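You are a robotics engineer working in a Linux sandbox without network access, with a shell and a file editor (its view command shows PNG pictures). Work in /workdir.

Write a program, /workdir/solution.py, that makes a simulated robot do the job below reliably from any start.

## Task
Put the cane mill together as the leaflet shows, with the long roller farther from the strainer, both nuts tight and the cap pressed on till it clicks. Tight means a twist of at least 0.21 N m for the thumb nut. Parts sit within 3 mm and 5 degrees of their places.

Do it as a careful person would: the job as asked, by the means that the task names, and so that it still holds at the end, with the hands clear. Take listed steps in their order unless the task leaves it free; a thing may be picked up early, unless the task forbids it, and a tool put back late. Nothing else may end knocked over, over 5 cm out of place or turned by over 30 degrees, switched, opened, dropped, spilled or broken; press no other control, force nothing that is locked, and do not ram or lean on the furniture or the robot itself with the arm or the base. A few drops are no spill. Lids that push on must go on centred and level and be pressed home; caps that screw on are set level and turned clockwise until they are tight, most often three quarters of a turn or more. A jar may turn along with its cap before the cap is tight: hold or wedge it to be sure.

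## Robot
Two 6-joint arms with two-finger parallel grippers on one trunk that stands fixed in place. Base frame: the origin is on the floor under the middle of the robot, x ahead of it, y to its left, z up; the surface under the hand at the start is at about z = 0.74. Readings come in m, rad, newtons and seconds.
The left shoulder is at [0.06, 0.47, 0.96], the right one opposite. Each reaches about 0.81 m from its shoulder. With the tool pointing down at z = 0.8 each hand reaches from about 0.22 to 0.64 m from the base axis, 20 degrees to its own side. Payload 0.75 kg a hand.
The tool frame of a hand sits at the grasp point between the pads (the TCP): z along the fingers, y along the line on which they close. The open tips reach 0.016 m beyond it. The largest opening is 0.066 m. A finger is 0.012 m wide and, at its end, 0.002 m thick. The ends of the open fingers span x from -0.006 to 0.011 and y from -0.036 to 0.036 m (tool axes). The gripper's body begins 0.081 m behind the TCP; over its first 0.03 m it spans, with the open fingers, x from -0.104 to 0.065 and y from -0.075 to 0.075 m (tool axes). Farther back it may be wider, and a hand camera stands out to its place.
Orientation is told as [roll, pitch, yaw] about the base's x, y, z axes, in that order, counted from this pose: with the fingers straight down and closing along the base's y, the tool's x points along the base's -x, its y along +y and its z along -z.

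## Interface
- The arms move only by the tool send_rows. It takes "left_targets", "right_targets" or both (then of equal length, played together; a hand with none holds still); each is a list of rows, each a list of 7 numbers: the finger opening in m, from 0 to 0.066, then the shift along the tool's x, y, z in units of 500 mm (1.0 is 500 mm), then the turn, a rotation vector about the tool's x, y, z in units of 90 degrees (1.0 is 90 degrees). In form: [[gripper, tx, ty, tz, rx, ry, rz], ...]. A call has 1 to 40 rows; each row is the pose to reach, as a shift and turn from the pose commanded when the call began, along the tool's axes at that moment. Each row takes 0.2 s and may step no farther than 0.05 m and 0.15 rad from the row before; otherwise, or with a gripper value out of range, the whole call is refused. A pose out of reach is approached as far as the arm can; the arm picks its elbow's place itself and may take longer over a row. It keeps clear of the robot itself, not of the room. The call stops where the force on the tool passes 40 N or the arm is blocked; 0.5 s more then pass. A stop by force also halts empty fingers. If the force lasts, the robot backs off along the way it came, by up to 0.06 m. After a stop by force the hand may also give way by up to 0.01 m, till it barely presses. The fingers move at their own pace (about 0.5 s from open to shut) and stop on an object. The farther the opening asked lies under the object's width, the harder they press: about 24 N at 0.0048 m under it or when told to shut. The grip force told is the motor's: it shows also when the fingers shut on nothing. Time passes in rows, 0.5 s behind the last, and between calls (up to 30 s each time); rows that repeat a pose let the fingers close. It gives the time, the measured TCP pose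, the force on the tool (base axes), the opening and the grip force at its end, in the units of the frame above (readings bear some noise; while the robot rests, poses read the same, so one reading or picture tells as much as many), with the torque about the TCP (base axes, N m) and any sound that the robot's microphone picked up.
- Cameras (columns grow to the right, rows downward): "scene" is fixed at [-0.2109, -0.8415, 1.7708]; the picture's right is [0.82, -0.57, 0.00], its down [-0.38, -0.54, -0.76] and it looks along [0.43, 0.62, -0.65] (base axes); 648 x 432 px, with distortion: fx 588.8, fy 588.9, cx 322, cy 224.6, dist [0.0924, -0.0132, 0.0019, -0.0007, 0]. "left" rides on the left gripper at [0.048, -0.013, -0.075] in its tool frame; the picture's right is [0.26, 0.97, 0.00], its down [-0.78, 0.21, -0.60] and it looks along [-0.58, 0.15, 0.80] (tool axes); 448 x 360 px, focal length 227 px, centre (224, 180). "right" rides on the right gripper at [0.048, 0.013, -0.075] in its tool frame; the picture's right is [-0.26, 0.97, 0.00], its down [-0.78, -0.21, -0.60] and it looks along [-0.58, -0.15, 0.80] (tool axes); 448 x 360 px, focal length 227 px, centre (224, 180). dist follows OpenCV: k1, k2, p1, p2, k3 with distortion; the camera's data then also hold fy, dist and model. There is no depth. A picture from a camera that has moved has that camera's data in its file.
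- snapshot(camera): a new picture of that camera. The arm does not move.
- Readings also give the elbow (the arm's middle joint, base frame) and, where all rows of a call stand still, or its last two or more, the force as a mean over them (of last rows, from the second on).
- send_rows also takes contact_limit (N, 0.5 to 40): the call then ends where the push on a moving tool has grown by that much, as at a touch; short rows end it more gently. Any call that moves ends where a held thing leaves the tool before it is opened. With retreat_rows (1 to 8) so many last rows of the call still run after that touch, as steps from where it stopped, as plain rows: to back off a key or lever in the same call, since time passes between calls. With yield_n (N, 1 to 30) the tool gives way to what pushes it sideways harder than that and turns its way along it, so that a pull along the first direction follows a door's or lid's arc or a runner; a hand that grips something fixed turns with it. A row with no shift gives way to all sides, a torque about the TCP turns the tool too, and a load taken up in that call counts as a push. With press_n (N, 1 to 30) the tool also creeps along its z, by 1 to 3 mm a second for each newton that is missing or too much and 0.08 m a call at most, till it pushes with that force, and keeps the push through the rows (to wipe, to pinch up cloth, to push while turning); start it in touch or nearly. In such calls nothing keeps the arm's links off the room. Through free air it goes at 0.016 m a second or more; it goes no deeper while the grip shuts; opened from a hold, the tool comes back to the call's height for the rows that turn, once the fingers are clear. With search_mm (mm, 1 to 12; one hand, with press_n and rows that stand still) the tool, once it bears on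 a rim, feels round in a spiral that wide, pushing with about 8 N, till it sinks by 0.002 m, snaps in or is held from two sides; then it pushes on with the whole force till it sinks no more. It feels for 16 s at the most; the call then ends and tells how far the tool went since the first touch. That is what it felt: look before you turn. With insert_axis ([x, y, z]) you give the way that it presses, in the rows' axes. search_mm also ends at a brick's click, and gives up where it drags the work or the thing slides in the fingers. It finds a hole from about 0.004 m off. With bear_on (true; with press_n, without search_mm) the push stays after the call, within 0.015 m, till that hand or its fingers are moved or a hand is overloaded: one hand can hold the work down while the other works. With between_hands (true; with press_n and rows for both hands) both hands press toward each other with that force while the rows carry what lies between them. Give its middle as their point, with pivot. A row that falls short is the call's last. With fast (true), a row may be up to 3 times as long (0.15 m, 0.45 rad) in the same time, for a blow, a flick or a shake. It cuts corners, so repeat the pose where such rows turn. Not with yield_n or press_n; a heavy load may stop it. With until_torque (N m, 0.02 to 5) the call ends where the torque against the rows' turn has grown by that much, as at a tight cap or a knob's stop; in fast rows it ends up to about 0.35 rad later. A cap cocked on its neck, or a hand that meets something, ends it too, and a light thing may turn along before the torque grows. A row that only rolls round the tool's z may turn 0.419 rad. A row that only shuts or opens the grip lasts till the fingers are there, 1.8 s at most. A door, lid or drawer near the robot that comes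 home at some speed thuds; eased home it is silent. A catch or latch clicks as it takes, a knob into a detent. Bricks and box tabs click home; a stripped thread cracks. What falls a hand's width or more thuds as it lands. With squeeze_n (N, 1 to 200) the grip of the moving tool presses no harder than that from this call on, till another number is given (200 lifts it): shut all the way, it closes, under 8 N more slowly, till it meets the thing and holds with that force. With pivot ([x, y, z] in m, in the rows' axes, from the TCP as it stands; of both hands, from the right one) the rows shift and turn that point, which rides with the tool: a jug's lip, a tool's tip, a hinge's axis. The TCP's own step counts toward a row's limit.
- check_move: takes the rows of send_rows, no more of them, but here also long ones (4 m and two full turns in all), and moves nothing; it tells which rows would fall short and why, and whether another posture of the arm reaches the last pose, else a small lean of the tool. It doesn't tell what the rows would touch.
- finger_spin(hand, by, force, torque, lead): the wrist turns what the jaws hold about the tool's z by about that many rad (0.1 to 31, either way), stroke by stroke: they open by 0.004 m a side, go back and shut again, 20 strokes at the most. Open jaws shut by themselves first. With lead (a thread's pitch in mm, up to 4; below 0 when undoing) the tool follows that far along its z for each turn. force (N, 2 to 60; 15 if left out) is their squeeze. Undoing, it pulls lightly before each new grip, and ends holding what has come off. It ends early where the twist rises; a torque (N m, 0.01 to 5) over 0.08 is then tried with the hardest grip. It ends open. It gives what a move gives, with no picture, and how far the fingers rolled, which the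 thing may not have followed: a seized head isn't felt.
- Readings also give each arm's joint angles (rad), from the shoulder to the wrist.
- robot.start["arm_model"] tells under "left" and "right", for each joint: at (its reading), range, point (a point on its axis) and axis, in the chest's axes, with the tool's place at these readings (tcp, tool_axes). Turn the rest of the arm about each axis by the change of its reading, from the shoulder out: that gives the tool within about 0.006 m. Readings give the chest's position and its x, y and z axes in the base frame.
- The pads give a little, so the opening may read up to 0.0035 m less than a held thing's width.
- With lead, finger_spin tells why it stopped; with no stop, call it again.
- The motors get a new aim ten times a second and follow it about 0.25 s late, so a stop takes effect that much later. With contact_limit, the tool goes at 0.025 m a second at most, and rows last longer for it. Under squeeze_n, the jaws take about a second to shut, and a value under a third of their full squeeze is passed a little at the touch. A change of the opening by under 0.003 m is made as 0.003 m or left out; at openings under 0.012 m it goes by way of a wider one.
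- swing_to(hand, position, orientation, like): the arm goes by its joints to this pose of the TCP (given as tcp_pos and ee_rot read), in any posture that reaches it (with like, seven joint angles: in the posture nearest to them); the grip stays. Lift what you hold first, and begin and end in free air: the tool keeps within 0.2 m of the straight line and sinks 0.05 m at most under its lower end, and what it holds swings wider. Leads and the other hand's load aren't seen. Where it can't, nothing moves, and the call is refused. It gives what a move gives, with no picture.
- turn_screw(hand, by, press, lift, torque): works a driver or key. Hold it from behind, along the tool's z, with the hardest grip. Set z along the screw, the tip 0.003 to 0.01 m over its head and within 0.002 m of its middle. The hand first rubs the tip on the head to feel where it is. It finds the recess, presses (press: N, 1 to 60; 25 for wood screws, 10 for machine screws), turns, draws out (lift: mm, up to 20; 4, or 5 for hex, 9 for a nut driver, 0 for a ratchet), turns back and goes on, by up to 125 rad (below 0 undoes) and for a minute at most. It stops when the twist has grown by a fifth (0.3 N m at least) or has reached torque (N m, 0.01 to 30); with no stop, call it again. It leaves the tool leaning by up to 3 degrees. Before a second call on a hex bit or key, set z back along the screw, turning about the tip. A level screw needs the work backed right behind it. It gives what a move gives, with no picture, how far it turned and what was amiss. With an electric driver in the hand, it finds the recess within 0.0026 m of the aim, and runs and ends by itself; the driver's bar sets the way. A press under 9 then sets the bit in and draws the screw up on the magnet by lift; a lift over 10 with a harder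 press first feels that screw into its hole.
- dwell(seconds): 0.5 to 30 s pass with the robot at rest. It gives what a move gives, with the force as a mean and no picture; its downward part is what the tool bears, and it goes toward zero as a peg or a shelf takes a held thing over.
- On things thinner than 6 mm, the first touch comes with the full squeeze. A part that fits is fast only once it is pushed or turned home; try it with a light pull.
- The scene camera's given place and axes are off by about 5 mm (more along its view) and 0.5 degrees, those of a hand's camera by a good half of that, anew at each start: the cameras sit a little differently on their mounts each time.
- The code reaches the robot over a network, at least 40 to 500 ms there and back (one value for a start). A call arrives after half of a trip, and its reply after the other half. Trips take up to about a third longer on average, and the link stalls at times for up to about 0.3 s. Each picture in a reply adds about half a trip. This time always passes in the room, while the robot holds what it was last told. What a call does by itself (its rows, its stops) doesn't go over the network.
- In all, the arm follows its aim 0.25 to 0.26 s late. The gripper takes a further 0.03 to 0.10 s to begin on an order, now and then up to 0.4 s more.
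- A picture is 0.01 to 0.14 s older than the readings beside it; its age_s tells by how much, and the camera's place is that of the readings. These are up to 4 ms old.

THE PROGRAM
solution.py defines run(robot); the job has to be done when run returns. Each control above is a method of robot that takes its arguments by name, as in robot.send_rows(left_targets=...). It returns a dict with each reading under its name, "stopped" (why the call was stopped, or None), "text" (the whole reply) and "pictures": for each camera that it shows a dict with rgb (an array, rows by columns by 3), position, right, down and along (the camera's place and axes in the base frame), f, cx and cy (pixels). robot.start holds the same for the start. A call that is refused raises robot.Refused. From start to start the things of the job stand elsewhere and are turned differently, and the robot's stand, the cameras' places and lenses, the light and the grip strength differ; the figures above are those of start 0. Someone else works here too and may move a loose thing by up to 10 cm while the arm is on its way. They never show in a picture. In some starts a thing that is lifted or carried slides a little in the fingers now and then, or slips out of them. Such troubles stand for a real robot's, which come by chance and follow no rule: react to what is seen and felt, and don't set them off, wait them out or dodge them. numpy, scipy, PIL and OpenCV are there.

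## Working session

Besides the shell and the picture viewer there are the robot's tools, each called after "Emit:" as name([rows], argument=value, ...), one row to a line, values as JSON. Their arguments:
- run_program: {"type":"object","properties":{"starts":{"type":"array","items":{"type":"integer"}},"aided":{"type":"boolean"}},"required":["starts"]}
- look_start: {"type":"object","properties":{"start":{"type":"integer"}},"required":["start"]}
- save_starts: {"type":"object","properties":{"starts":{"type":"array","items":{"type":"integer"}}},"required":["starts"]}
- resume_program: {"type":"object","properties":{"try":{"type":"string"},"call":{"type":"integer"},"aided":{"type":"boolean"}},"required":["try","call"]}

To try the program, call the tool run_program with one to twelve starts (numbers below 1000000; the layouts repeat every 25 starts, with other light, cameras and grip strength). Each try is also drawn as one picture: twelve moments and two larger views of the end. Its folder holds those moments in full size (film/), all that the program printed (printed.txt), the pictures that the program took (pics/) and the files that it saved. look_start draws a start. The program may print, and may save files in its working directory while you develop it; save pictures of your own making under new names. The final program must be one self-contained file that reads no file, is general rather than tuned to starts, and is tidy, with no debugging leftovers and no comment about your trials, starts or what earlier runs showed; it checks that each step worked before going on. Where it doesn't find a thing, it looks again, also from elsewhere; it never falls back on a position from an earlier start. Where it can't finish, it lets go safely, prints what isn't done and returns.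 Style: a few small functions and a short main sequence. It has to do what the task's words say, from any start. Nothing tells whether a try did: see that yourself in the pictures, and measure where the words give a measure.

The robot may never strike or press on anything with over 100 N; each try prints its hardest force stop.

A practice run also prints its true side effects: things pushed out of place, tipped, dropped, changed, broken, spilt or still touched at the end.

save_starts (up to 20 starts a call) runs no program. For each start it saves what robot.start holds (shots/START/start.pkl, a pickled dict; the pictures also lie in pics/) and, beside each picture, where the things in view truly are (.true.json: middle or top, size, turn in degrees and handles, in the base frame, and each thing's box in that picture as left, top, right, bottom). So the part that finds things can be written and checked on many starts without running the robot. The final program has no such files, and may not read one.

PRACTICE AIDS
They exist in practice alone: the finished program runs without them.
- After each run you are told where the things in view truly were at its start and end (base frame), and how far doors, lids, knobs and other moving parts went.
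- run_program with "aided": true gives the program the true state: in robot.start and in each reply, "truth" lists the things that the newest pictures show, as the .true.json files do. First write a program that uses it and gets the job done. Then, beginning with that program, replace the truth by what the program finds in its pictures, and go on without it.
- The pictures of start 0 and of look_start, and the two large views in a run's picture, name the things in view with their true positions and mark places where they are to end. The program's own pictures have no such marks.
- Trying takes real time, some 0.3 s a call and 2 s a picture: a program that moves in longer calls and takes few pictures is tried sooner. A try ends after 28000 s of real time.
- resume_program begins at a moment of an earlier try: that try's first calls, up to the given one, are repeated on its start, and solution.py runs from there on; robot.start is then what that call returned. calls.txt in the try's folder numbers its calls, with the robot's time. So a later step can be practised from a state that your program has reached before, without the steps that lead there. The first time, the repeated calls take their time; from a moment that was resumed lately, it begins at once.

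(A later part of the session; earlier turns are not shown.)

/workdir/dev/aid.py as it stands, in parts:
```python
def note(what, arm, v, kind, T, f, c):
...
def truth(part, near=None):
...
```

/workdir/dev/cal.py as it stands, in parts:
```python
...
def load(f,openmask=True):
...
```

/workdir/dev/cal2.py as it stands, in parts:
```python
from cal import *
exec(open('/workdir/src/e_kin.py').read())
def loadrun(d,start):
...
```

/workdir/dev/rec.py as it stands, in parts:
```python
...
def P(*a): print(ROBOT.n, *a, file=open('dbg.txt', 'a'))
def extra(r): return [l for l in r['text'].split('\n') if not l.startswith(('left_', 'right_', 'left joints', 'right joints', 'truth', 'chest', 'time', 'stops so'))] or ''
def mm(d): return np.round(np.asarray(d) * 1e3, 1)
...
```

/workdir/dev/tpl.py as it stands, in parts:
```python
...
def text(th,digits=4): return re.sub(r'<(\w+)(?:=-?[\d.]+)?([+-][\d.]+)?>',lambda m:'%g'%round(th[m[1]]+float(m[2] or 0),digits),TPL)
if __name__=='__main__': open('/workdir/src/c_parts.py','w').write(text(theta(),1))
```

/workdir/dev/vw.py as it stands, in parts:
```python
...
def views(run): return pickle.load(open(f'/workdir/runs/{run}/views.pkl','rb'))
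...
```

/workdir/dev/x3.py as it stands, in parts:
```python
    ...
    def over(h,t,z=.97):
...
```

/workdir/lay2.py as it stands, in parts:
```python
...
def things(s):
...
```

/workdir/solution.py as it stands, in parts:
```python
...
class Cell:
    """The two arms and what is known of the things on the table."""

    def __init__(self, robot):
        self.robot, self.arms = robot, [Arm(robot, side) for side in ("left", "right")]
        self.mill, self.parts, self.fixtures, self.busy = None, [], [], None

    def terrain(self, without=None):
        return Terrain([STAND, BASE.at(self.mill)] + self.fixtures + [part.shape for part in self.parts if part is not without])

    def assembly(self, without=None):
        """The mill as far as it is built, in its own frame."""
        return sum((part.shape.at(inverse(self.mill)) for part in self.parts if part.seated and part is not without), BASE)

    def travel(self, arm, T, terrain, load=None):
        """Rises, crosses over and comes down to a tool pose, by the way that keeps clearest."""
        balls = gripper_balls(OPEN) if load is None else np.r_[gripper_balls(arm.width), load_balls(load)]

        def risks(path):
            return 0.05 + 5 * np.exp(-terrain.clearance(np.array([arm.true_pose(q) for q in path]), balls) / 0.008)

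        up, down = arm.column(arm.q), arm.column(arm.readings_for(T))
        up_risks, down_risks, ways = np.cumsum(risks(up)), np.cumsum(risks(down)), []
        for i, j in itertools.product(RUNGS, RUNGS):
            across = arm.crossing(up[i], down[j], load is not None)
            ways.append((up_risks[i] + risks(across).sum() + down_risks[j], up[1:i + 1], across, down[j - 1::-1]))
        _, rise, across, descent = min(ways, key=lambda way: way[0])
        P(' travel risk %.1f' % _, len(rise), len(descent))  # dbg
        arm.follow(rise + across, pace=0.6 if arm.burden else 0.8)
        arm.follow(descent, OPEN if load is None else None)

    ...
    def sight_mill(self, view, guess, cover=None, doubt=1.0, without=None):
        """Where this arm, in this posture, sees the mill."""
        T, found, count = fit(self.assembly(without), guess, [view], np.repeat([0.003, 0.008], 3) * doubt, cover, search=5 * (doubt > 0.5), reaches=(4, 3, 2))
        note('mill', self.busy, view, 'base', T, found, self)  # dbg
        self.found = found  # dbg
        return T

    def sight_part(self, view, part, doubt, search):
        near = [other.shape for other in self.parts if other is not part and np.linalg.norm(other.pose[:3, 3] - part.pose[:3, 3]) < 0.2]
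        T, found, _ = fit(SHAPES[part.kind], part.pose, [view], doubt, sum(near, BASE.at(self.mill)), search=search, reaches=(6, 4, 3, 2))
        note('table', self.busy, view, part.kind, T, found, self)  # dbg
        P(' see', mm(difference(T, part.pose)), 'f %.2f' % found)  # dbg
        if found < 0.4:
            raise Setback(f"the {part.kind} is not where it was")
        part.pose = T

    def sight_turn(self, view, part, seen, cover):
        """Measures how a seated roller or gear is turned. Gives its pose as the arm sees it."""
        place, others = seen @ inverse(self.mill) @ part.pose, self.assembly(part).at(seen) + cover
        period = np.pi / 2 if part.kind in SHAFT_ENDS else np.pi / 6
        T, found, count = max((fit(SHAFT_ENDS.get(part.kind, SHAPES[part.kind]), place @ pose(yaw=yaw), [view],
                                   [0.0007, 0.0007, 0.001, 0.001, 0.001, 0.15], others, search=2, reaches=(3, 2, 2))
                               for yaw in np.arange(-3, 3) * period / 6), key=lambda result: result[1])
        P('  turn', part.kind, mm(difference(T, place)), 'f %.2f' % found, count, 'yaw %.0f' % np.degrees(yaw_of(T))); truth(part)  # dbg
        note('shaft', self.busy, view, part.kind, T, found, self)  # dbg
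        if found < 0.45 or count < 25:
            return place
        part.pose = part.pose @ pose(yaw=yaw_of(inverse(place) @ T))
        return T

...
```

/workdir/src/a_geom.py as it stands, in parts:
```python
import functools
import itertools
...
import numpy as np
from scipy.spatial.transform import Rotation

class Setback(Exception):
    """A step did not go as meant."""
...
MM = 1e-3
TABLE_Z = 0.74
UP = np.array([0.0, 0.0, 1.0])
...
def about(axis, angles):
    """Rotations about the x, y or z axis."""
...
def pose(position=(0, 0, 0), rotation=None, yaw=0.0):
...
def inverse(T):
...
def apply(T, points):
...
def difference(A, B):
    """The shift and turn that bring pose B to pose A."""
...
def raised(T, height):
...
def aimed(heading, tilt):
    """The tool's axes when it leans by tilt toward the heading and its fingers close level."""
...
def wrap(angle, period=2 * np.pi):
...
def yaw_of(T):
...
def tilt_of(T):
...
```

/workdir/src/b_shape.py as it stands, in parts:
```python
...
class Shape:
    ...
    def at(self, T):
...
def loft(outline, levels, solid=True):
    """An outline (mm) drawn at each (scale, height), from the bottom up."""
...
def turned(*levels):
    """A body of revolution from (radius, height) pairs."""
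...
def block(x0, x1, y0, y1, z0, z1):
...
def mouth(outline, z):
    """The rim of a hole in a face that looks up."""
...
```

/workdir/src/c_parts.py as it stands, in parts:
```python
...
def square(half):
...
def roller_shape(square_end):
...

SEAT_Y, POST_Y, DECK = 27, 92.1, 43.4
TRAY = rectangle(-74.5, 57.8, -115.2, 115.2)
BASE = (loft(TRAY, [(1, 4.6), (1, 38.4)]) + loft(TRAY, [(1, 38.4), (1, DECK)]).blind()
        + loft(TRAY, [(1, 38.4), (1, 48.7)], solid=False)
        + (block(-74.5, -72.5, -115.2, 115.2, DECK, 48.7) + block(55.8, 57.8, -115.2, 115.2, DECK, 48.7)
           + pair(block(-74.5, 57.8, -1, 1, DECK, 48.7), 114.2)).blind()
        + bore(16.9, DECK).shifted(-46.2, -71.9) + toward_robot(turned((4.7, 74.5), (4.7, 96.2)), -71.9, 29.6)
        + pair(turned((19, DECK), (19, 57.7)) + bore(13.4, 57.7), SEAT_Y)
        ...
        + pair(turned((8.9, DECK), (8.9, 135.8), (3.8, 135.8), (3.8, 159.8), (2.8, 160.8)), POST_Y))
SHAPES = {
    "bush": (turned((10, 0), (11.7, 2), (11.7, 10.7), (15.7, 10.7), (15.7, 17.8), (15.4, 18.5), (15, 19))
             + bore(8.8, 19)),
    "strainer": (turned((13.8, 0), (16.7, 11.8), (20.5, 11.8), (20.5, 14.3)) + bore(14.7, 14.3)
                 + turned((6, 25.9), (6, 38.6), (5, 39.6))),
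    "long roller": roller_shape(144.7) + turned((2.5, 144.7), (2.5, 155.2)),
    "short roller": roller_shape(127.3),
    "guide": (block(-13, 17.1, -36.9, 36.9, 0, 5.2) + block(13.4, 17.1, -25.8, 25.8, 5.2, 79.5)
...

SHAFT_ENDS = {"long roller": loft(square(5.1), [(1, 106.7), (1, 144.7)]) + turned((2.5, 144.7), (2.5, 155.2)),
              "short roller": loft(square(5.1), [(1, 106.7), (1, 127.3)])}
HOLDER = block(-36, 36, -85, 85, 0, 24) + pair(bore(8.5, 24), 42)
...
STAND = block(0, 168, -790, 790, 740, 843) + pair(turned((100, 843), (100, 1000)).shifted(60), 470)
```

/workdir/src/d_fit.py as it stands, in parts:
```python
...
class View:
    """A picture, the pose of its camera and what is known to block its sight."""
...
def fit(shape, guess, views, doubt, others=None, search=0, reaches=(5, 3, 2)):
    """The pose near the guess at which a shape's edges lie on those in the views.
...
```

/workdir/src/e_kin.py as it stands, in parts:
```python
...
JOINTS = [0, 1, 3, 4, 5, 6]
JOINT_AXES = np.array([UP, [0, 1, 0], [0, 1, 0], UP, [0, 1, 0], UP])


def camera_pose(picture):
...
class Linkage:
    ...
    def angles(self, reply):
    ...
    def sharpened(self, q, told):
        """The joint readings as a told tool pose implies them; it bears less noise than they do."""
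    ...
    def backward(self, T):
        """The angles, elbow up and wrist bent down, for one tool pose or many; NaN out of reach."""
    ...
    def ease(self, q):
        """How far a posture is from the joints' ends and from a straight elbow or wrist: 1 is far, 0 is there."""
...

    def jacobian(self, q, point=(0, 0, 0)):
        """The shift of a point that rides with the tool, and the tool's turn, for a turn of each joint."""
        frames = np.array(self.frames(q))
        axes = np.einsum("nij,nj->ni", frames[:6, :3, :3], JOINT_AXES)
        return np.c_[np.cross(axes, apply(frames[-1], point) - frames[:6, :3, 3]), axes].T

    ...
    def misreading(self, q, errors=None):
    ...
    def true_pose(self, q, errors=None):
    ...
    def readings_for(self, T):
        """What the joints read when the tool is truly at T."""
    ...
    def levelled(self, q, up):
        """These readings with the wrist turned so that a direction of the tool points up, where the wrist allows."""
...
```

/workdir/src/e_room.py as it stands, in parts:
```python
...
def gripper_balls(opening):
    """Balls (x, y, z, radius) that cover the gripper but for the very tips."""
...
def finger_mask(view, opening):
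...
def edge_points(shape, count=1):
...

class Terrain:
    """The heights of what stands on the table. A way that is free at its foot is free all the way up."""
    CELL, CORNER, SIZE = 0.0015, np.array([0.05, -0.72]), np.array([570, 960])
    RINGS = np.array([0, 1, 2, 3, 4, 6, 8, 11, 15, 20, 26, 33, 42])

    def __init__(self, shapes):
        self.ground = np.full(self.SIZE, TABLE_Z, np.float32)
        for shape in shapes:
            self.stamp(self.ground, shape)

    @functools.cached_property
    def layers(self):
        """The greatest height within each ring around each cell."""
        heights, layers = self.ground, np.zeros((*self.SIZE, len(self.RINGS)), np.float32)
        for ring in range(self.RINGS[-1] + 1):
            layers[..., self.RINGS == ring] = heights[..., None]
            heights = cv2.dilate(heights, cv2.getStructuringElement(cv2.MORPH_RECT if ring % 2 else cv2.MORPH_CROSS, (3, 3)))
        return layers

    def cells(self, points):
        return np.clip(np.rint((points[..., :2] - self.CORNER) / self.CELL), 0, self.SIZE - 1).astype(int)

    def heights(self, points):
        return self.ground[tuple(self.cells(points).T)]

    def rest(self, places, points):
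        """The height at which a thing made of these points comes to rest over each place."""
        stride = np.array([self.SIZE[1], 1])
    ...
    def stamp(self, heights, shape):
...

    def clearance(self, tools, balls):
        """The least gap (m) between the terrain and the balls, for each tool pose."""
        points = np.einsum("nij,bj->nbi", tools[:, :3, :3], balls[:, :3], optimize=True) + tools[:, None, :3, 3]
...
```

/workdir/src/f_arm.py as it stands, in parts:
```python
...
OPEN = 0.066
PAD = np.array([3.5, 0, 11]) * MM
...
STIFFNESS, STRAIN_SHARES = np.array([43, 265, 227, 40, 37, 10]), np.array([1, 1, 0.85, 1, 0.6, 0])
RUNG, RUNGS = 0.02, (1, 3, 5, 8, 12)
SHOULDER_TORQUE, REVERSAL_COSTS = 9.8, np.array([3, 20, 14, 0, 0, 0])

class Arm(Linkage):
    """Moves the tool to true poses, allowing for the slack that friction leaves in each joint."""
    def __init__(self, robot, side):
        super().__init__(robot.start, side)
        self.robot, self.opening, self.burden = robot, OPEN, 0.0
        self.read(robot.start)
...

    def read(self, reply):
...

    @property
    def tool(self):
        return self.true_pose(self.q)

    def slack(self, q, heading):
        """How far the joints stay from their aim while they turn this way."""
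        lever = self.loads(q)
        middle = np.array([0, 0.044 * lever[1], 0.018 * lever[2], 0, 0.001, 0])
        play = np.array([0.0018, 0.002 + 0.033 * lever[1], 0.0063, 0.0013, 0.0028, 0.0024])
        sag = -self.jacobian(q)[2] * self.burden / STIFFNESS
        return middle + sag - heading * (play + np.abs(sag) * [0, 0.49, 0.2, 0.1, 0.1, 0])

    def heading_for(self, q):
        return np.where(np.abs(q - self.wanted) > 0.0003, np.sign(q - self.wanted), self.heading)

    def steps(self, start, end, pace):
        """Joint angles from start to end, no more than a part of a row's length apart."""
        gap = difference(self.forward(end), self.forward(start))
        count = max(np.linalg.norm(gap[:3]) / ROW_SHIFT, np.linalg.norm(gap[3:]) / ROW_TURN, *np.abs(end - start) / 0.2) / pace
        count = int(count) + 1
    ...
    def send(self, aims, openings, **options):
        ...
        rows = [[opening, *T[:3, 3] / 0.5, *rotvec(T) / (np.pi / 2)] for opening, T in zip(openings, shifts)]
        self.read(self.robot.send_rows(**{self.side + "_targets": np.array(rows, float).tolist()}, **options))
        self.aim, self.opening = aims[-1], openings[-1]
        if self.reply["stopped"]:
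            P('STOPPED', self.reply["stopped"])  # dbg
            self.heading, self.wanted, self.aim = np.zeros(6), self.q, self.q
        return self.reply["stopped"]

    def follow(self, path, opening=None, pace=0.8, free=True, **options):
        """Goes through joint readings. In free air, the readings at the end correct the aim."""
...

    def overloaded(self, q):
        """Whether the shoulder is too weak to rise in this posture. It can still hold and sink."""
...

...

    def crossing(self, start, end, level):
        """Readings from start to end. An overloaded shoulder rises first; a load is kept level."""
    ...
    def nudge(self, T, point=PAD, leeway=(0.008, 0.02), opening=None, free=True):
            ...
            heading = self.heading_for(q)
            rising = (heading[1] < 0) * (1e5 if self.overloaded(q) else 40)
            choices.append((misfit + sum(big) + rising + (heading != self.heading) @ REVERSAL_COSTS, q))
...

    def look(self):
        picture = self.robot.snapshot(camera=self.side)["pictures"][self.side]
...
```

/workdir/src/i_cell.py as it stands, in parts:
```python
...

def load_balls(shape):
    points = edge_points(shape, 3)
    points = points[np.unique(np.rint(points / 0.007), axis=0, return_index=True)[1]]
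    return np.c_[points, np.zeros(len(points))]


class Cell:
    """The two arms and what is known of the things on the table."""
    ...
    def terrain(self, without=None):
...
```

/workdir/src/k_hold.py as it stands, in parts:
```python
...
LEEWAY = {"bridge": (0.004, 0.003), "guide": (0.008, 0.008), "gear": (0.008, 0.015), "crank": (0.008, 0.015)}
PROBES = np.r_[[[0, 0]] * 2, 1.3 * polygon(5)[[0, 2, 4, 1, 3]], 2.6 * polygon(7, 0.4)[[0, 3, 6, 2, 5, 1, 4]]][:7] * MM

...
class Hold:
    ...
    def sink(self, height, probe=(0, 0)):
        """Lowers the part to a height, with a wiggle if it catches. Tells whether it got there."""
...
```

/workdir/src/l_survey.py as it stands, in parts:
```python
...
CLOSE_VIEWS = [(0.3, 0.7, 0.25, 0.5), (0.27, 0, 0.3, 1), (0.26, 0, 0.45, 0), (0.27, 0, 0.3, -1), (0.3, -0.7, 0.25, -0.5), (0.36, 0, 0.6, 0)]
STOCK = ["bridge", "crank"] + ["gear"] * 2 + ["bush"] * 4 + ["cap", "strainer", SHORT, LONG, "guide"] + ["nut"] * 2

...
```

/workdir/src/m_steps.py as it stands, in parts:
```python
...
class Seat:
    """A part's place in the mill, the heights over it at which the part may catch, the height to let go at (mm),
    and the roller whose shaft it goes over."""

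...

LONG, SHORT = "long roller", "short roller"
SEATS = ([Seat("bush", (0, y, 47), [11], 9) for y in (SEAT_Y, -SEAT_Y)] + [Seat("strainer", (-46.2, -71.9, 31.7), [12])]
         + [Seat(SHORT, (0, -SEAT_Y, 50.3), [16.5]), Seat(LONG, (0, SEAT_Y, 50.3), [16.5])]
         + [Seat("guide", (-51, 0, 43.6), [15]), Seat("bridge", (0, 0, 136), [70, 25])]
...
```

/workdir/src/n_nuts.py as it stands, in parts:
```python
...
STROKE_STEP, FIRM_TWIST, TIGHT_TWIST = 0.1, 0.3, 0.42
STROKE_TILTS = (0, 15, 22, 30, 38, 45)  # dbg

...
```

```bash
cd /workdir; cp -r src /workdir/dev/src_old1
python - <<'E'
import re
def sub(f,a,b,n=1):
    t=open(f).read(); assert t.count(a)>=1,(f,a); open(f,'w').write(t.replace(a,b) if n==0 else t.replace(a,b,n))
f='src/c_parts.py'
sub(f,'SEAT_Y, POST_Y, DECK = 27, 92.1, 43.4\n','LONG, SHORT = "long roller", "short roller"\nSEAT_Y, POST_Y, DECK = 27, 92.1, 43.4\n')
sub(f,'''    "long roller": roller_shape(144.7) + turned((2.5, 144.7), (2.5, 155.2)),
    "short roller": roller_shape(127.3),''','''    LONG: roller_shape(144.7) + PIN,
    SHORT: roller_shape(127.3),''')
sub(f,'SHAPES = {\n','PIN = turned((2.5, 144.7), (2.5, 155.2))\nSHAPES = {\n')
sub(f,'''SHAFT_ENDS = {"long roller": loft(square(5.1), [(1, 106.7), (1, 144.7)]) + turned((2.5, 144.7), (2.5, 155.2)),
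              "short roller": loft(square(5.1), [(1, 106.7), (1, 127.3)])}''','''SHAFT_ENDS = {LONG: loft(square(5.1), [(1, 106.7), (1, 144.7)]) + PIN, SHORT: loft(square(5.1), [(1, 106.7), (1, 127.3)])}''')
sub(f,'SEAT_Y, POST_Y, DECK = 27, 92.1, 43.4\n','SEAT_Y, POST_Y, DECK = 27, 92.1, 43.4\n')
open(f,'a').write('''UNKNOWN = block(170, 900, -700, 700, 740, 900)
WEIGHTS = {LONG: 6.0, SHORT: 6.0}
''')

f='src/e_kin.py'
sub(f,'''    def jacobian(self, q, point''','''    def elbow_and_wrist(self, q):
        lift = about(2, q[..., 0]) @ about(1, q[..., 1])
        elbow = self.shoulder + lift @ self.upper
        return elbow, elbow + (lift @ about(1, q[..., 2]))[..., 2] * self.fore

    def clearance(self, terrain, tools, balls):
        """The least gap (m) between the terrain and the forearm or the balls that ride with the tool, for each tool pose."""
        elbow, wrist = self.elbow_and_wrist(np.nan_to_num(self.backward(tools)))
        forearm = wrist[:, None] + (elbow - wrist)[:, None] * np.linspace(0.08, 0.5, 6)[:, None]
        return np.minimum(terrain.clearance(tools, balls), terrain.gaps(forearm).min(1) - 0.032)

    def floor(self, tools, burden):
        """For each tool pose, the shoulder's angle if it is too weak to rise from there. It can still hold and sink."""
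        q = self.backward(tools)
        elbow, wrist = self.elbow_and_wrist(q)
        moment = 8 * elbow + 8 * wrist + (3.5 + burden) * tools[..., :3, 3] - (19.5 + burden) * self.shoulder
        return np.where(np.sum(moment * about(2, q[..., 0])[..., 0], -1) > SHOULDER_TORQUE, q[..., 1], -np.inf)

    def jacobian(self, q, point''')
sub(f,'JOINT_AXES = np.array([UP, [0, 1, 0], [0, 1, 0], UP, [0, 1, 0], UP])\n','JOINT_AXES = np.array([UP, [0, 1, 0], [0, 1, 0], UP, [0, 1, 0], UP])\nSHOULDER_TORQUE = 9.8\n')
t=open(f).read().rstrip('\n')+'\n'; open(f,'w').write(t)

f='src/e_room.py'
t=open(f).read()
a=t.index('class Terrain:'); b=t.index('    def cells(')
t=t[:a]+'''class Terrain:
    """The heights of what stands on the table. A way that is free at its foot is free all the way up."""
    CELL, RINGS = 0.0015, np.array([0, 1, 2, 3, 4, 6, 8, 11, 15, 20, 26, 33, 42])

    def __init__(self, shapes, corner=(0.05, -0.72), size=(570, 960)):
        self.corner, self.size = np.array(corner), np.array(size)
        self.ground = np.full(size, TABLE_Z, np.float32)
        for shape in shapes:
            self.stamp(self.ground, shape)

    @functools.cached_property
    def layers(self):
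        """The greatest height within each ring around each cell."""
        heights, layers = self.ground, np.zeros((*self.size, len(self.RINGS)), np.float32)
        for ring in range(self.RINGS[-1] + 1):
            layers[..., self.RINGS == ring] = heights[..., None]
            heights = cv2.dilate(heights, cv2.getStructuringElement(cv2.MORPH_RECT if ring % 2 else cv2.MORPH_CROSS, (3, 3)))
        return layers

'''+t[b:]
t=t.replace('self.CORNER','self.corner').replace('self.SIZE','self.size')
a=t.index('    def clearance(')
t=t[:a]+'''    def gaps(self, points):
        cells = self.cells(points)
        above = points[..., 2:].astype(np.float32) - self.layers[cells[..., 0], cells[..., 1]]
        beside = (np.r_[0, self.RINGS[:-1] + 0.5] * self.CELL).astype(np.float32)
        return np.sqrt((np.maximum(above, 0) ** 2 + beside ** 2).min(-1)) + np.minimum(above[..., 0], 0)

    def clearance(self, poses, balls):
        """The least gap (m) between the terrain and the balls, with their frame in each of these poses."""
        return np.concatenate([(self.gaps(balls[:, :3] @ T[:, :3, :3].transpose(0, 2, 1) + T[:, None, :3, 3]) - balls[:, 3]).min(-1)
                               for T in np.array_split(poses, 1 + len(poses) // 60)])
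'''
t=t.replace('''class Terrain:''','''def load_balls(shape):
    points = edge_points(shape, 3)
    points = points[np.unique(np.rint(points / 0.007), axis=0, return_index=True)[1]]
    return np.c_[points, np.zeros(len(points))]


class Terrain:''')
open(f,'w').write(t)

f='src/f_arm.py'
sub(f,'RUNG, RUNGS = 0.02, (1, 3, 5, 8, 12)\nSHOULDER_TORQUE, REVERSAL_COSTS = 9.8, np.array([3, 20, 14, 0, 0, 0])','RUNG, RUNGS = 0.02, (0, 1, 3, 5, 8, 11, 14)\nREVERSAL_COSTS = np.array([3, 20, 14, 0, 0, 0])')
sub(f,'self.robot, self.opening, self.burden = robot, OPEN, 0.0','self.robot, self.opening, self.burden, self.clicked = robot, OPEN, 0.0, False')
sub(f,'''        self.read(self.robot.send_rows(**{self.side + "_targets": np.array(rows, float).tolist()}, **options))
        self.aim, self.opening = aims[-1], openings[-1]
''','''        try:
            self.read(self.robot.send_rows(**{self.side + "_targets": np.array(rows, float).tolist()}, **options))
        except self.robot.Refused as refusal:
            raise Setback(f"a move was refused: {refusal}") from None
        self.aim, self.opening = aims[-1], openings[-1]
        self.clicked |= "click" in self.reply["text"]
        if "heard" in self.reply["text"]: P('HEARD', extra(self.reply))  # dbg
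''')
t=open(f).read()
a=t.index('    def overloaded('); b=t.index('    def crossing(')
t=t[:a]+'''    @property
    def steepest(self):
        """The least angle to which the shoulder can rise from here."""
        return self.floor(self.tool, self.burden) - self.errors[1]

    def column(self, q):
        """Readings from q upward, a rung apart: straight up where the arm can, else in the shoulder's arc or the elbow's."""
        path, steepest = [q], self.steepest
        while len(path) <= RUNGS[-1]:
            T = self.true_pose(q)
            higher = self.backward(raised(T, RUNG)) - self.misreading(q)
            if self.ease(higher) < -0.15 or (self.burden and higher[1] > q[1] - 0.008):
                higher = self.levelled(q - [0, RUNG / 0.55, 0, 0, 0, 0], T[2, :3])
            if higher[1] < steepest:
                higher = self.levelled(np.r_[q[:2], max(q[2] - RUNG / 0.25, 0.3), q[3:]], T[2, :3])
            path.append(q := higher)
        return path

'''+t[b:]
t=t.replace('(1e5 if self.overloaded(q) else 40)','(1e5 if self.steepest > -np.inf else 40)')
a=t.index('    def look(self):')
t=t[:a]+'''    def view(self, picture, q):
        view = View(picture, self.mount)
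        view.mask = finger_mask(view, self.width)
        view.arm, view.q, view.camera = self, q, self.true_pose(q) @ self.mount
        view.picture = picture  # dbg
        return view

    def snapshot(self):
        picture = self.robot.snapshot(camera=self.side)["pictures"][self.side]
        self.q = self.sharpened(self.q, camera_pose(picture) @ inverse(self.given_mount))
        return picture, self.q

    def look(self):
        return self.view(*self.snapshot())
'''
open(f,'w').write(t)
sub('src/k_hold.py','[[0, 3, 6, 2, 5, 1, 4]]][:7]','[[0, 3, 6, 2, 5, 1, 4]]]')
sub('src/n_nuts.py','38, 45)  # dbg','38, 45)')
E
cat > /tmp/a.py <<'E'
import pickle,glob
V=pickle.load(open('/workdir/runs/036_start6/views.pkl','rb'))
print([(v['what'],v['kind'],v['call'],round(v['f'],2)) for v in V])
L=pickle.load(open('/workdir/runs/026_start0/log.pkl','rb')); print(L[-1][2].keys()); print([l for l in L[-1][2]['text'].split('\n') if 'heard' in l])
E
python /tmp/a.py
```

```text
[('mill', 'base', 705, np.float64(0.6)), ('mill', 'base', 718, np.float64(0.58)), ('placed', 'nut', 718, np.float64(0.77)), ('table', 'gear', 722, np.float64(0.72)), ('table', 'gear', 724, np.float64(0.68)), ('hand', 'gear', 730, np.float64(0.66)), ('hand', 'gear', 733, np.float64(0.63)), ('mill', 'base', 733, np.float64(0.7)), ('shaft', 'long roller', 733, np.float64(0.7)), ('hand', 'gear', 735, np.float64(0.62)), ('mill', 'base', 735, np.float64(0.61)), ('shaft', 'long roller', 735, np.float64(0.66)), ('hand', 'gear', 746, np.float64(0.61)), ('mill', 'base', 749, np.float64(0.55)), ('placed', 'gear', 749, np.float64(0.65)), ('table', 'gear', 752, np.float64(0.68)), ('table', 'gear', 754, np.float64(0.66)), ('hand', 'gear', 759, np.float64(0.6)), ('hand', 'gear', 762, np.float64(0.64)), ('mill', 'base',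 762, np.float64(0.63)), ('shaft', 'short roller', 762, np.float64(0.7)), ('hand', 'gear', 765, np.float64(0.64)), ('mill', 'base', 765, np.float64(0.59)), ('shaft', 'short roller', 765, np.float64(0.52)), ('hand', 'gear', 770, np.float64(0.67)), ('shaft', 'gear', 770, np.float64(0.65)), ('hand', 'gear', 774, np.float64(0.66)), ('mill', 'base', 777, np.float64(0.65)), ('placed', 'gear', 777, np.float64(0.69))]
dict_keys(['stopped', 'text', 'time_s', 'left_tcp_pos', 'left_ee_rot', 'left_wrist_force', 'left_wrist_torque', 'left_gripper_width', 'left_gripper_force', 'left_joint angles', 'left_elbow', 'right_tcp_pos', 'right_ee_rot', 'right_wrist_force', 'right_wrist_torque', 'right_gripper_width', 'right_gripper_force', 'right_joint angles', 'right_elbow', "left joints allow a turn about the tool's z of", 'chest position', 'chest axes', 'heard', 'stopped in row 9 (left hand)', 'truth', 'pictures'])
['heard: thud']
```

```bash
cd /workdir; wc -l src/*; grep -n "steepest\|def snapshot\|clicked" src/*.py | head
cat > /tmp/a.py <<'E'
exec(open('/workdir/dev/src_old1/a_geom.py').read())
import pickle
for f in 'b_shape c_parts d_fit'.split(): exec(open(f'/workdir/src/{f}.py').read())
V=pickle.load(open('/workdir/runs/036_start6/views.pkl','rb'))
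for v in V:
    if v['kind']=='gear' and v['what'] in('table','hand'):
        view=View(v['picture'],v['camera'] if v['what']=='table' else v['mount'],v['mask']); o=[]
        for a in (-30,0,30):
            T,f,c=fit(SHAPES['gear'],v['T']@pose(yaw=np.radians(a)),[view],[.003,.003,.003,.008,.008,.03],reaches=(3,2))
            T2,f2,c2=fit(mouth(square(5.7),21.8),v['T']@pose(yaw=np.radians(a)),[view],[.0003,.0003,.0003,.001,.001,.01],reaches=(2,))
            o.append('%.3f/%d hole %.2f/%d'%(f,c,f2,c2))
        print(v['what'],v['call'],o)
import glob
for f in ['runs/026_start6/views.pkl']:
  for v in pickle.load(open(f,'rb')):
    if 'roller' in v['kind'] and v['what'] in('table',):
        view=View(v['picture'],v['camera'],v['mask']); 
        print(v['kind'],v['call'],['%.2f'%fit(SHAPES[v['kind']],v['T']@pose(yaw=np.radians(a)),[view],[.003,.003,.003,.008,.008,.08],reaches=(3,2))[1] for a in range(-45,45,15)], [ '%.2f'%fit(SHAPES[k],v['T'],[view],[.003,.003,.003,.008,.008,.08],reaches=(3,2))[1] for k in (LONG,SHORT)])
E
python /tmp/a.py
```

```text
   94 src/a_geom.py
   94 src/b_shape.py
   63 src/c_parts.py
  129 src/d_fit.py
  126 src/e_kin.py
  109 src/e_room.py
  195 src/f_arm.py
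   88 src/g_plan.py
   70 src/h_calib.py
   89 src/i_cell.py
  171 src/j_find.py
  126 src/k_hold.py
   78 src/l_survey.py
  119 src/m_steps.py
   86 src/n_nuts.py
 1637 total
src/f_arm.py:17:        self.robot, self.opening, self.burden, self.clicked = robot, OPEN, 0.0, False
src/f_arm.py:62:        self.clicked |= "click" in self.reply["text"]
src/f_arm.py:96:    def steepest(self):
src/f_arm.py:102:        path, steepest = [q], self.steepest
src/f_arm.py:108:            if higher[1] < steepest:
src/f_arm.py:135:            rising = (heading[1] < 0) * (1e5 if self.steepest > -np.inf else 40)
src/f_arm.py:189:    def snapshot(self):
src/j_find.py:121:    """The views that show most of a place, from nearest and steepest."""
table 722 ['0.656/358 hole 0.26/29', '0.718/356 hole 0.95/29', '0.657/356 hole 0.21/29']
table 724 ['0.639/522 hole 0.31/27', '0.686/524 hole 0.94/28', '0.647/524 hole 0.31/27']
hand 730 ['0.629/473 hole 0.23/26', '0.666/475 hole 0.94/28', '0.623/474 hole 0.32/27']
hand 733 ['0.612/472 hole 0.39/26', '0.625/474 hole 0.92/28', '0.595/473 hole 0.39/27']
hand 735 ['0.609/472 hole 0.38/26', '0.625/474 hole 0.92/28', '0.600/476 hole 0.40/27']
hand 746 ['0.601/481 hole 0.14/26', '0.608/479 hole 0.46/28', '0.593/481 hole 0.13/27']
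table 752 ['0.638/428 hole 0.22/26', '0.671/429 hole 0.91/26', '0.644/427 hole 0.16/26']
table 754 ['0.627/469 hole 0.27/29', '0.665/468 hole 0.90/29', '0.628/468 hole 0.19/30']
hand 759 ['0.543/425 hole 0.22/30', '0.585/429 hole 0.90/30', '0.537/432 hole 0.20/31']
hand 762 ['0.595/431 hole 0.23/30', '0.652/432 hole 0.90/30', '0.601/430 hole 0.16/31']
hand 765 ['0.594/431 hole 0.18/30', '0.645/433 hole 0.91/30', '0.602/433 hole 0.16/31']
hand 770 ['0.616/432 hole 0.25/30', '0.664/439 hole 0.89/30', '0.609/438 hole 0.20/31']
hand 774 ['0.614/434 hole 0.15/30', '0.666/436 hole 0.81/30', '0.633/436 hole 0.23/30']
short roller 133 ['0.58', '0.63', '0.68', '0.74', '0.68', '0.62'] ['0.56', '0.74']
short roller 135 ['0.60', '0.61', '0.59', '0.72', '0.72', '0.58'] ['0.64', '0.72']
long roller 158 ['0.49', '0.51', '0.64', '0.68', '0.59', '0.55'] ['0.68', '0.65']
long roller 160 ['0.49', '0.47', '0.64', '0.68', '0.55', '0.53'] ['0.68', '0.63']
```

```bash
cd /workdir; python - <<'E'
def sub(f,a,b):
    t=open(f).read(); assert t.count(a)==1,(f,a,t.count(a)); open(f,'w').write(t.replace(a,b))
f='src/e_kin.py'
t=open(f).read(); a=t.index('    def floor('); b=t.index('    def jacobian(')
t=t[:a]+'''    def moment(self, q, burden):
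        """The torque (N m) of the arm's weight and its burden (N) about the shoulder."""
        elbow, wrist = self.elbow_and_wrist(q)
        hand = (about(2, q[..., 0]) @ about(1, q[..., 1] + q[..., 2]) @ about(2, q[..., 3]) @ about(1, q[..., 4]))[..., 2] * self.hand
        levers = 8 * (elbow - self.shoulder) + (11.5 + burden) * (wrist - self.shoulder) + (3.5 + burden) * hand
        return np.sum(levers * about(2, q[..., 0])[..., 0], -1)

'''+t[b:]
t=t.replace('SHOULDER_TORQUE = 9.8','SHOULDER_TORQUE = 9.9'); open(f,'w').write(t)
sub('src/f_arm.py','''        """The least angle to which the shoulder can rise from here."""
        return self.floor(self.tool, self.burden) - self.errors[1]''','''        """The least angle that the shoulder can rise to. Overloaded, it can only hold and sink."""
        return self.q[1] if self.moment(self.q, self.burden) > SHOULDER_TORQUE else -np.inf''')
E
cat > src/g_plan.py <<'E'


# ---------------------------------------------------------------- choosing grasps and carries

HEADINGS = 24
TILTS = (-45, -30, -15, 0, 10, 20, 28, 35, 41, 50, 60, 70, 80, 90)
FALLEN_TILTS, FROM_BELOW = (*TILTS, -90, -75, -60, 105, 120), range(120, 241, 15)


class Grip:
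    """A way to hold a part: where the fingertips end on it and its width there (mm), from which sides and at which tilts (degrees)."""

    def __init__(self, tips, width, tilts, sides=(0,), cost=0.0):
        self.width, self.opening = width * MM, min(OPEN, (width + 12) * MM)
        tilt, heading = (angles.ravel() for angles in np.meshgrid(np.radians(tilts), np.radians(sides)))
        self.tools = np.array([pose(np.array(tips) * MM - axes @ PAD, axes) for axes in aimed(heading, tilt)])
        self.tools = raised(self.tools, 0.005 * (np.cos(tilt) + np.sign(np.cos(tilt) + 0.3) * np.abs(np.sin(tilt))))
        self.costs = cost + 0.2 * np.abs(wrap(tilt - 0.2, np.pi))


ROLLER_GRIPS = [Grip((0, 0, 55), 47.5, TILTS), Grip((0, 0, 84), 15.6, TILTS, cost=0.3)]
GRIPS = {
    "bush": [Grip((0, 0, 8.5), 31.5, FALLEN_TILTS), Grip((0, 0, 10), 23.4, FROM_BELOW), Grip((0, 0, 17.5), 31.5, FROM_BELOW, cost=0.1)],
    "strainer": [Grip((0, 0, 27), 12, FALLEN_TILTS), Grip((0, 0, 16), 41, (105, -105, *FROM_BELOW), cost=0.3)],
    LONG: ROLLER_GRIPS,
    SHORT: ROLLER_GRIPS,
    "guide": [Grip((15, 0, 66), 52, FALLEN_TILTS, (0, 180)), Grip((15, 0, 72.5), 4, TILTS, (90, 270), 0.2)],
    "bridge": [Grip((0, 0, 1.5), 48, TILTS, (90,))],
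    "nut": [Grip((0, 0, 5), 30, FALLEN_TILTS), Grip((0, 0, 14.5), 30, FROM_BELOW)],
    "gear": [Grip((0, 0, 12), 26, TILTS, range(0, 90, 15)), Grip((0, 0, 10), 60.6, (90, 105, *FROM_BELOW), (0, 30, 60), 0.3)],
    "crank": [Grip((0, 0, 3), 26.4, TILTS, (0, 180)), Grip((106.9, 0, 30), 21.2, TILTS, (90, 270), 1.0)],
    "cap": [Grip((0, 0, 4), 24.4, FALLEN_TILTS), Grip((0, 0, 12), 24.4, FROM_BELOW)],
}
SYMMETRY = {"guide": 1, "crank": 1, "bridge": 2, "gear": 4}


def spins(T, count):
    return T @ np.array([pose(yaw=2 * np.pi * k / count) for k in range(count)])


def turns_of(kind, T):
    """The poses in which a part fills the same room as in T."""
    return spins(T, SYMMETRY.get(kind, HEADINGS))


def merits(arm, terrain, tools, opening, rise, most=1):
    """How well the arm reaches each tool pose from above and keeps clear there: 1 is well, under 0 not at all."""
    merit = np.minimum(arm.ease(arm.backward(tools)), arm.ease(arm.backward(raised(tools, rise))) + 0.15)
    merit = np.minimum(merit, most - 1.5 * np.abs(tools[:, 2, 1]))
    near = np.flatnonzero(merit > -0.2)
    if len(near):
        merit[near] = np.minimum(merit[near], (arm.clearance(terrain, tools[near], gripper_balls(opening)) - 0.001) / 0.008)
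    return merit


@functools.cache
def fitting(kind, grip, up):
    """Which of a grip's tool poses can come down on the part without touching it, when this direction of it points up."""
    T = pose([0, 0, TABLE_Z + 0.4], Rotation.align_vectors([UP], [up])[0].as_matrix())
    return Terrain([SHAPES[kind].at(T)], (-0.24, -0.24), (320, 320)).clearance(T @ grip.tools, gripper_balls(grip.opening)) > 0.002


def grasp_merits(arm, terrain, kind, grip, poses, rise):
    """The merit of each of a grip's tool poses (columns) with the part in each of these poses (rows)."""
    tools = poses[:, None] @ grip.tools
    sound = (np.abs(tools[..., 2, 1]) < 0.6) & (tools[..., 2, 2] < 0.1)
    for row in np.flatnonzero(sound.any(1)):
        sound[row] &= fitting(kind, grip, tuple(np.round(poses[row, 2, :3] * 20)))
    merit = np.full(sound.shape, -1.0)
    merit[sound] = merits(arm, terrain, tools[sound], grip.opening, rise)
    return merit


class Carries:
    """The best carry of a part from each of some starts (rows) to each of some goals (columns).

    The hand has to reach from drop to rise over the goal. An overloaded shoulder must not have to rise for it.
    """

    def __init__(self, cell, part, starts, goals, drop=0.0, rise=0.03, hover=0.0):
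        self.part, self.starts, self.goals, self.ways = part, starts, goals, []
        self.scores, self.picks = np.full((len(starts), len(goals)), -1.0), np.zeros((len(starts), len(goals)), int)
        terrain = cell.terrain(part)
        for arm, grip in itertools.product(cell.arms, GRIPS[part.kind]):
            here = grasp_merits(arm, terrain, part.kind, grip, starts, 0.03)
            there = grasp_merits(arm, terrain, part.kind, grip, raised(goals, drop), rise - drop) if here.max() > 0 else here
            for k in np.flatnonzero((here.max(0) > 0) & (there.max(0) > 0)):
                first, last = arm.backward(starts @ grip.tools[k]), arm.backward(raised(goals, hover) @ grip.tools[k])
                steepest = np.where(arm.moment(first, WEIGHTS.get(part.kind, 0)) > SHOULDER_TORQUE - 0.3, first[:, 1], -9)
                worst = np.minimum(np.minimum.outer(here[:, k], there[:, k]), (last[:, 1] - steepest[:, None]) / 0.04)
                bonus = 0.3 * np.exp(-grip.costs[k] / 0.3) + 0.1 * np.exp(-np.abs(first[:, None, 3] - last[:, 3]) / 2) + cell.whim()
                score = np.where(worst > 0, worst + 0.1 * np.add.outer(here[:, k], there[:, k]) + bonus * np.minimum(1, 2 * worst), -1)
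                self.picks[score > self.scores] = len(self.ways)
                self.scores = np.maximum(self.scores, score)
                self.ways.append((arm, grip, grip.tools[k]))

    def plan(self, goal, score, seat=None):
        start = self.scores[:, goal].argmax()
        return Plan(score, self.part, *self.ways[self.picks[start, goal]], self.starts[start], self.goals[goal], seat)


Plan = collections.namedtuple("Plan", "score part arm grip tool start goal seat")


def to_seat(cell, part, starts, seat):
    return Carries(cell, part, starts, cell.goals(seat), seat.drop - 0.0025, seat.rise, 0.1 * (part.kind in WEIGHTS))


def plan_direct(cell, part, seat):
    carries = to_seat(cell, part, turns_of(part.kind, part.pose), seat)
    scores = carries.scores.max(0)
    return carries.plan(scores.argmax(), scores.max(), seat) if scores.max() > 0 else None


def plan_relay(cell, part, seat):
    """A carry to a free spot from which the seat can be reached, or toward one; a fallen part is turned as far upright as can be."""
    handy, count = None, SYMMETRY.get(part.kind, HEADINGS)
    for tilt in (0, 90, 105, 180) if tilt_of(part.pose) > 0.5 else (0,):
        spots = cell.spots(part, np.radians(tilt))
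        if not len(spots):
            continue
        onward = to_seat(cell, part, spots, seat).scores.max(1)
        if tilt == 0:
            alike = np.c_[spots[:, :2, 3], np.rint(np.arctan2(spots[:, 1, 0], spots[:, 0, 0]) * HEADINGS / (2 * np.pi)) % (HEADINGS // count)]
            groups = np.unique(alike, axis=0, return_inverse=True)[1].ravel()
            onward = ndimage.maximum(onward, groups, np.arange(groups.max() + 1))[groups]
            handy = np.unique(spots[onward > 0.7 * onward.max(), :2, 3], axis=0)
        if handy is None or not len(handy):
            return None
        carries = Carries(cell, part, turns_of(part.kind, part.pose), spots)
        first = carries.scores.max(0)
        away = np.linalg.norm(spots[:, None, :2, 3] - handy, axis=2).min(1) + 0.1 * np.linalg.norm(spots[:, :2, 3] - part.pose[:2, 3], axis=1)
        scores = np.where(first > 0, np.minimum(first, np.maximum(onward, 0.02)) + 0.1 * np.minimum(first, 0.5) - away, -9)
        P(' relay', tilt, len(spots), 'first %.2f onward %.2f' % (first[scores.argmax()], onward[scores.argmax()]), mm(spots[scores.argmax(), :2, 3]))  # dbg
        if first.max() > 0:
            return carries.plan(scores.argmax(), 0.4 * scores.max())
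    return None


def choose(cell, seat):
    """The best next carry toward filling a seat. A part that has fallen into the mill goes first."""
    loose = cell.loose(seat.kind)
    for parts in ([part for part in loose if cell.on_mill(part)], loose):
        plans = list(filter(None, (plan_direct(cell, part, seat) for part in parts)))
        if not any(plan.score > 0.5 for plan in plans):
            plans += filter(None, (plan_relay(cell, part, seat) for part in parts))
        if plans:
            return max(plans, key=lambda plan: plan.score)
    raise Setback(f"no {seat.kind} is within reach")
E
sed -i 's/^import functools/import collections\nimport functools/; s/^from scipy.spatial.transform import Rotation/from scipy import ndimage\nfrom scipy.spatial.transform import Rotation/' src/a_geom.py
cat > src/i_cell.py <<'E'


# ---------------------------------------------------------------- the work place

class Seat:
    """A part's place in the mill, the heights over it at which the part may catch, the height to let go at (mm),
    and the roller whose shaft it goes over."""

    def __init__(self, kind, place, gates, drop=3.5, shaft=None):
        self.kind, self.place, self.gates, self.drop = kind, pose(np.array(place) * MM), np.array(gates) * MM, drop * MM
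        self.rise, self.shaft = self.gates[0] + 0.012, shaft


SEATS = ([Seat("bush", (0, y, 47), [11], 9) for y in (SEAT_Y, -SEAT_Y)] + [Seat("strainer", (-46.2, -71.9, 31.7), [12])]
         + [Seat(SHORT, (0, -SEAT_Y, 50.3), [16.5]), Seat(LONG, (0, SEAT_Y, 50.3), [16.5])]
         + [Seat("guide", (-51, 0, 43.6), [15]), Seat("bridge", (0, 0, 136), [70, 25])]
         + [Seat("bush", (0, SEAT_Y, 135.9), [70, 59], 15, LONG), Seat("bush", (0, -SEAT_Y, 135.9), [42], 15, SHORT)]
         + [Seat("nut", (0, y, 146.6), [14], 10) for y in (POST_Y, -POST_Y)]
         + [Seat("gear", (0, SEAT_Y, 156), [49.5, 39], 4, LONG), Seat("gear", (0, -SEAT_Y, 156), [21.6], 4, SHORT)]
         + [Seat("crank", (0, SEAT_Y, 178), [27.5, 17], 4, LONG), Seat("cap", (0, SEAT_Y, 195), [10.5], 7, LONG)])
KEYED = ("gear", "crank")


class Part:
    def __init__(self, kind, T):
        self.kind, self.pose, self.seat = kind, T, None

    @property
    def shape(self):
        return SHAPES[self.kind].at(self.pose)


def lookalikes(kind, T):
    """The poses that a part may truly have when it seems from afar to have this one."""
    twists = {"gear": (0, -30, 30), "nut": (0, -12, 12), LONG: range(-45, 45, 15), SHORT: range(-45, 45, 15)}.get(kind, (0,))
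    poses = [T @ pose(yaw=np.radians(twist)) for twist in twists]
    flipped = pose(UP * edge_points(SHAPES[kind])[:, 2].max(), about(0, np.pi))
    return poses + [twisted @ flipped for twisted in poses if kind in ("bush", "nut", "cap", "gear")]


class Cell:
    """The two arms and what is known of the things on the table."""

    def __init__(self, robot):
        self.arms, self.busy, self.hold = [Arm(robot, side) for side in ("left", "right")], None, None
        self.mill, self.table, self.area, self.parts, self.fixtures = None, None, None, [], []
        self.setbacks, self.dice = 0, np.random.default_rng(0)

    def whim(self):
        """A chance share in a choice's score, so that a way that fails is not tried over and over."""
        return self.dice.uniform(0, 0.12 * self.setbacks)

    def loose(self, kind):
        return [part for part in self.parts if part.kind == kind and not part.seat]

    def seated(self, kind):
        return [part for part in self.parts if part.kind == kind and part.seat]

    def occupant(self, seat):
        return next((part for part in self.parts if part.seat is seat), None)

    def missing(self):
        return list((collections.Counter(seat.kind for seat in SEATS) - collections.Counter(part.kind for part in self.parts)).elements())

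    def on_mill(self, part):
        return np.all(np.abs(apply(inverse(self.mill), part.pose[:3, 3])[:2] - TRAY.mean(0) * MM) < np.ptp(TRAY, axis=0) * MM / 2)

    def shapes(self, without=None):
        return [UNKNOWN if self.mill is None else BASE.at(self.mill)] + [part.shape for part in self.parts if part is not without]

    def terrain(self, without=None):
        return Terrain([STAND] + self.fixtures + self.shapes(without))

    def assembly(self, without=None):
        """The mill as far as it is built, in its own frame."""
        return sum((part.shape.at(inverse(self.mill)) for part in self.parts if part.seat and part is not without), BASE)

    def goals(self, seat):
        """The poses in which a part fits a seat."""
        T = self.mill @ seat.place
        return spins(pose(T[:3, 3], self.seated(seat.shaft)[0].pose[:3, :3]), 4) if seat.kind in KEYED else turns_of(seat.kind, T)

    def spots(self, part, tilt):
        """Poses in which a part, so tilted, would lie on the table and clear of the other things."""
        balls = load_balls(SHAPES[part.kind])
        attitudes = [about(2, 2 * np.pi * k / HEADINGS) @ about(1, side) for side in {tilt, -tilt} for k in range(HEADINGS)]
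        points = [balls[:, :3] @ R.T for R in attitudes]
        places = np.stack(np.meshgrid(*(np.arange(low, high, 0.045) for low, high in zip(*self.area))), -1).reshape(-1, 2)
        terrain, spots = self.terrain(part), []
        for R, body in zip(attitudes, points):
            middle = (body.min(0) + body.max(0)) / 2
            free = terrain.gaps(np.c_[places, np.full(len(places), TABLE_Z + 0.02)][:, None] + (body - middle)[::3] * [1, 1, 0]).min(1) > 0.0199
            spots += [pose([*place - middle[:2], TABLE_Z - body[:, 2].min()], R) for place in places[free]]
        return np.array(spots)

    def travel(self, arm, T, terrain, load=None, rungs=RUNGS[1:]):
        """Rises, crosses over and comes down to a tool pose, by the way that keeps clearest."""
        balls = gripper_balls(OPEN) if load is None else np.r_[gripper_balls(arm.width), load_balls(load)]

        def risks(path):
            return 5 * np.exp(-arm.clearance(terrain, np.array([arm.true_pose(q) for q in path]), balls) / 0.008)

        up, down = arm.column(arm.q), arm.column(arm.readings_for(T))
        up_risks, down_risks, ways = np.cumsum(risks(up) + 0.05), np.cumsum(risks(down) + 0.05), []
        for i, j in itertools.product(rungs, rungs):
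            if all(up_risks[i] + down_risks[j] < way[0] for way in ways):
                across = arm.crossing(up[i], down[j], load is not None)
                ways.append((up_risks[i] + risks(across).sum() + down_risks[j], up[1:i + 1], across, down[:j][::-1]))
        _, rise, across, descent = min(ways, key=lambda way: way[0])
        if rungs[0]: P(' travel risk %.1f' % _, len(rise), len(descent))  # dbg
        arm.follow(rise + across, pace=0.6 if arm.burden else 0.8 if descent else 0.95)
        if descent or (load is None and arm.opening < OPEN):
            arm.follow(descent, OPEN if load is None else None)

    def park(self, arm):
        self.travel(arm, pose([0.3, arm.shoulder[1] * 0.95, 1.08], aimed(0, 0.2)), self.terrain(), rungs=RUNGS)

    def use(self, arm):
        if self.busy not in (None, arm):
            self.park(self.busy)
        self.busy = arm

    def sight_mill(self, view, guess, cover=None, doubt=1.0, without=None):
        """Where this arm, in this posture, sees the mill."""
        T, found, _ = fit(self.assembly(without), guess, [view], np.repeat([0.003, 0.008], 3) * doubt, cover, search=5 * (doubt > 0.5), reaches=(4, 3, 2))
        note('mill', self.busy, view, 'base', T, found, self); self.found = found  # dbg
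        if found < 0.3 and doubt > 0.5:
            raise Setback("the mill is not where it was")
        return T

    def sight_part(self, view, part, guesses, doubt, search):
        """Finds a loose part anew from close by, or else forgets it."""
        near = [other.shape for other in self.parts if other is not part and np.linalg.norm(other.pose[:3, 3] - part.pose[:3, 3]) < 0.2]
        sway = 0.008 if abs(np.cos(tilt_of(part.pose))) > 0.995 else 0.08
        T, found, _ = max((fit(SHAPES[part.kind], guess, [view], [doubt, doubt, 0.004, sway, sway, 8 * doubt], sum(near, BASE.at(self.mill)),
                               search=search, reaches=(6, 4, 3, 2)) for guess in guesses), key=lambda result: result[1])
        note('table', self.busy, view, part.kind, T, found, self)  # dbg
        P(' see', mm(difference(T, part.pose)), 'f %.2f' % found)  # dbg
        if found < 0.42:
            self.parts.remove(part)
            raise Setback(f"the {part.kind} is not where it was")
        part.pose = T

    def sight_turn(self, view, part, seen, cover):
        """Measures how a seated roller or gear is turned. Gives its pose as the arm sees it."""
        place, others = seen @ inverse(self.mill) @ part.pose, self.assembly(part).at(seen) + cover
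        period = np.pi / 2 if part.kind in SHAFT_ENDS else np.pi / 6
        T, found, count = max((fit(SHAFT_ENDS.get(part.kind, SHAPES[part.kind]), place @ pose(yaw=yaw), [view],
                                   [0.0007, 0.0007, 0.001, 0.001, 0.001, 0.15], others, search=2, reaches=(3, 2, 2))
                               for yaw in np.arange(-3, 3) * period / 6), key=lambda result: result[1])
        P('  turn', part.kind, mm(difference(T, place)), 'f %.2f' % found, count, 'yaw %.0f' % np.degrees(yaw_of(T))); truth(part)  # dbg
        note('shaft', self.busy, view, part.kind, T, found, self)  # dbg
        if found < 0.45 or count < 25:
            return place
        part.pose = part.pose @ pose(yaw=yaw_of(inverse(place) @ T))
        return T
E
```

```text
(no output)
```

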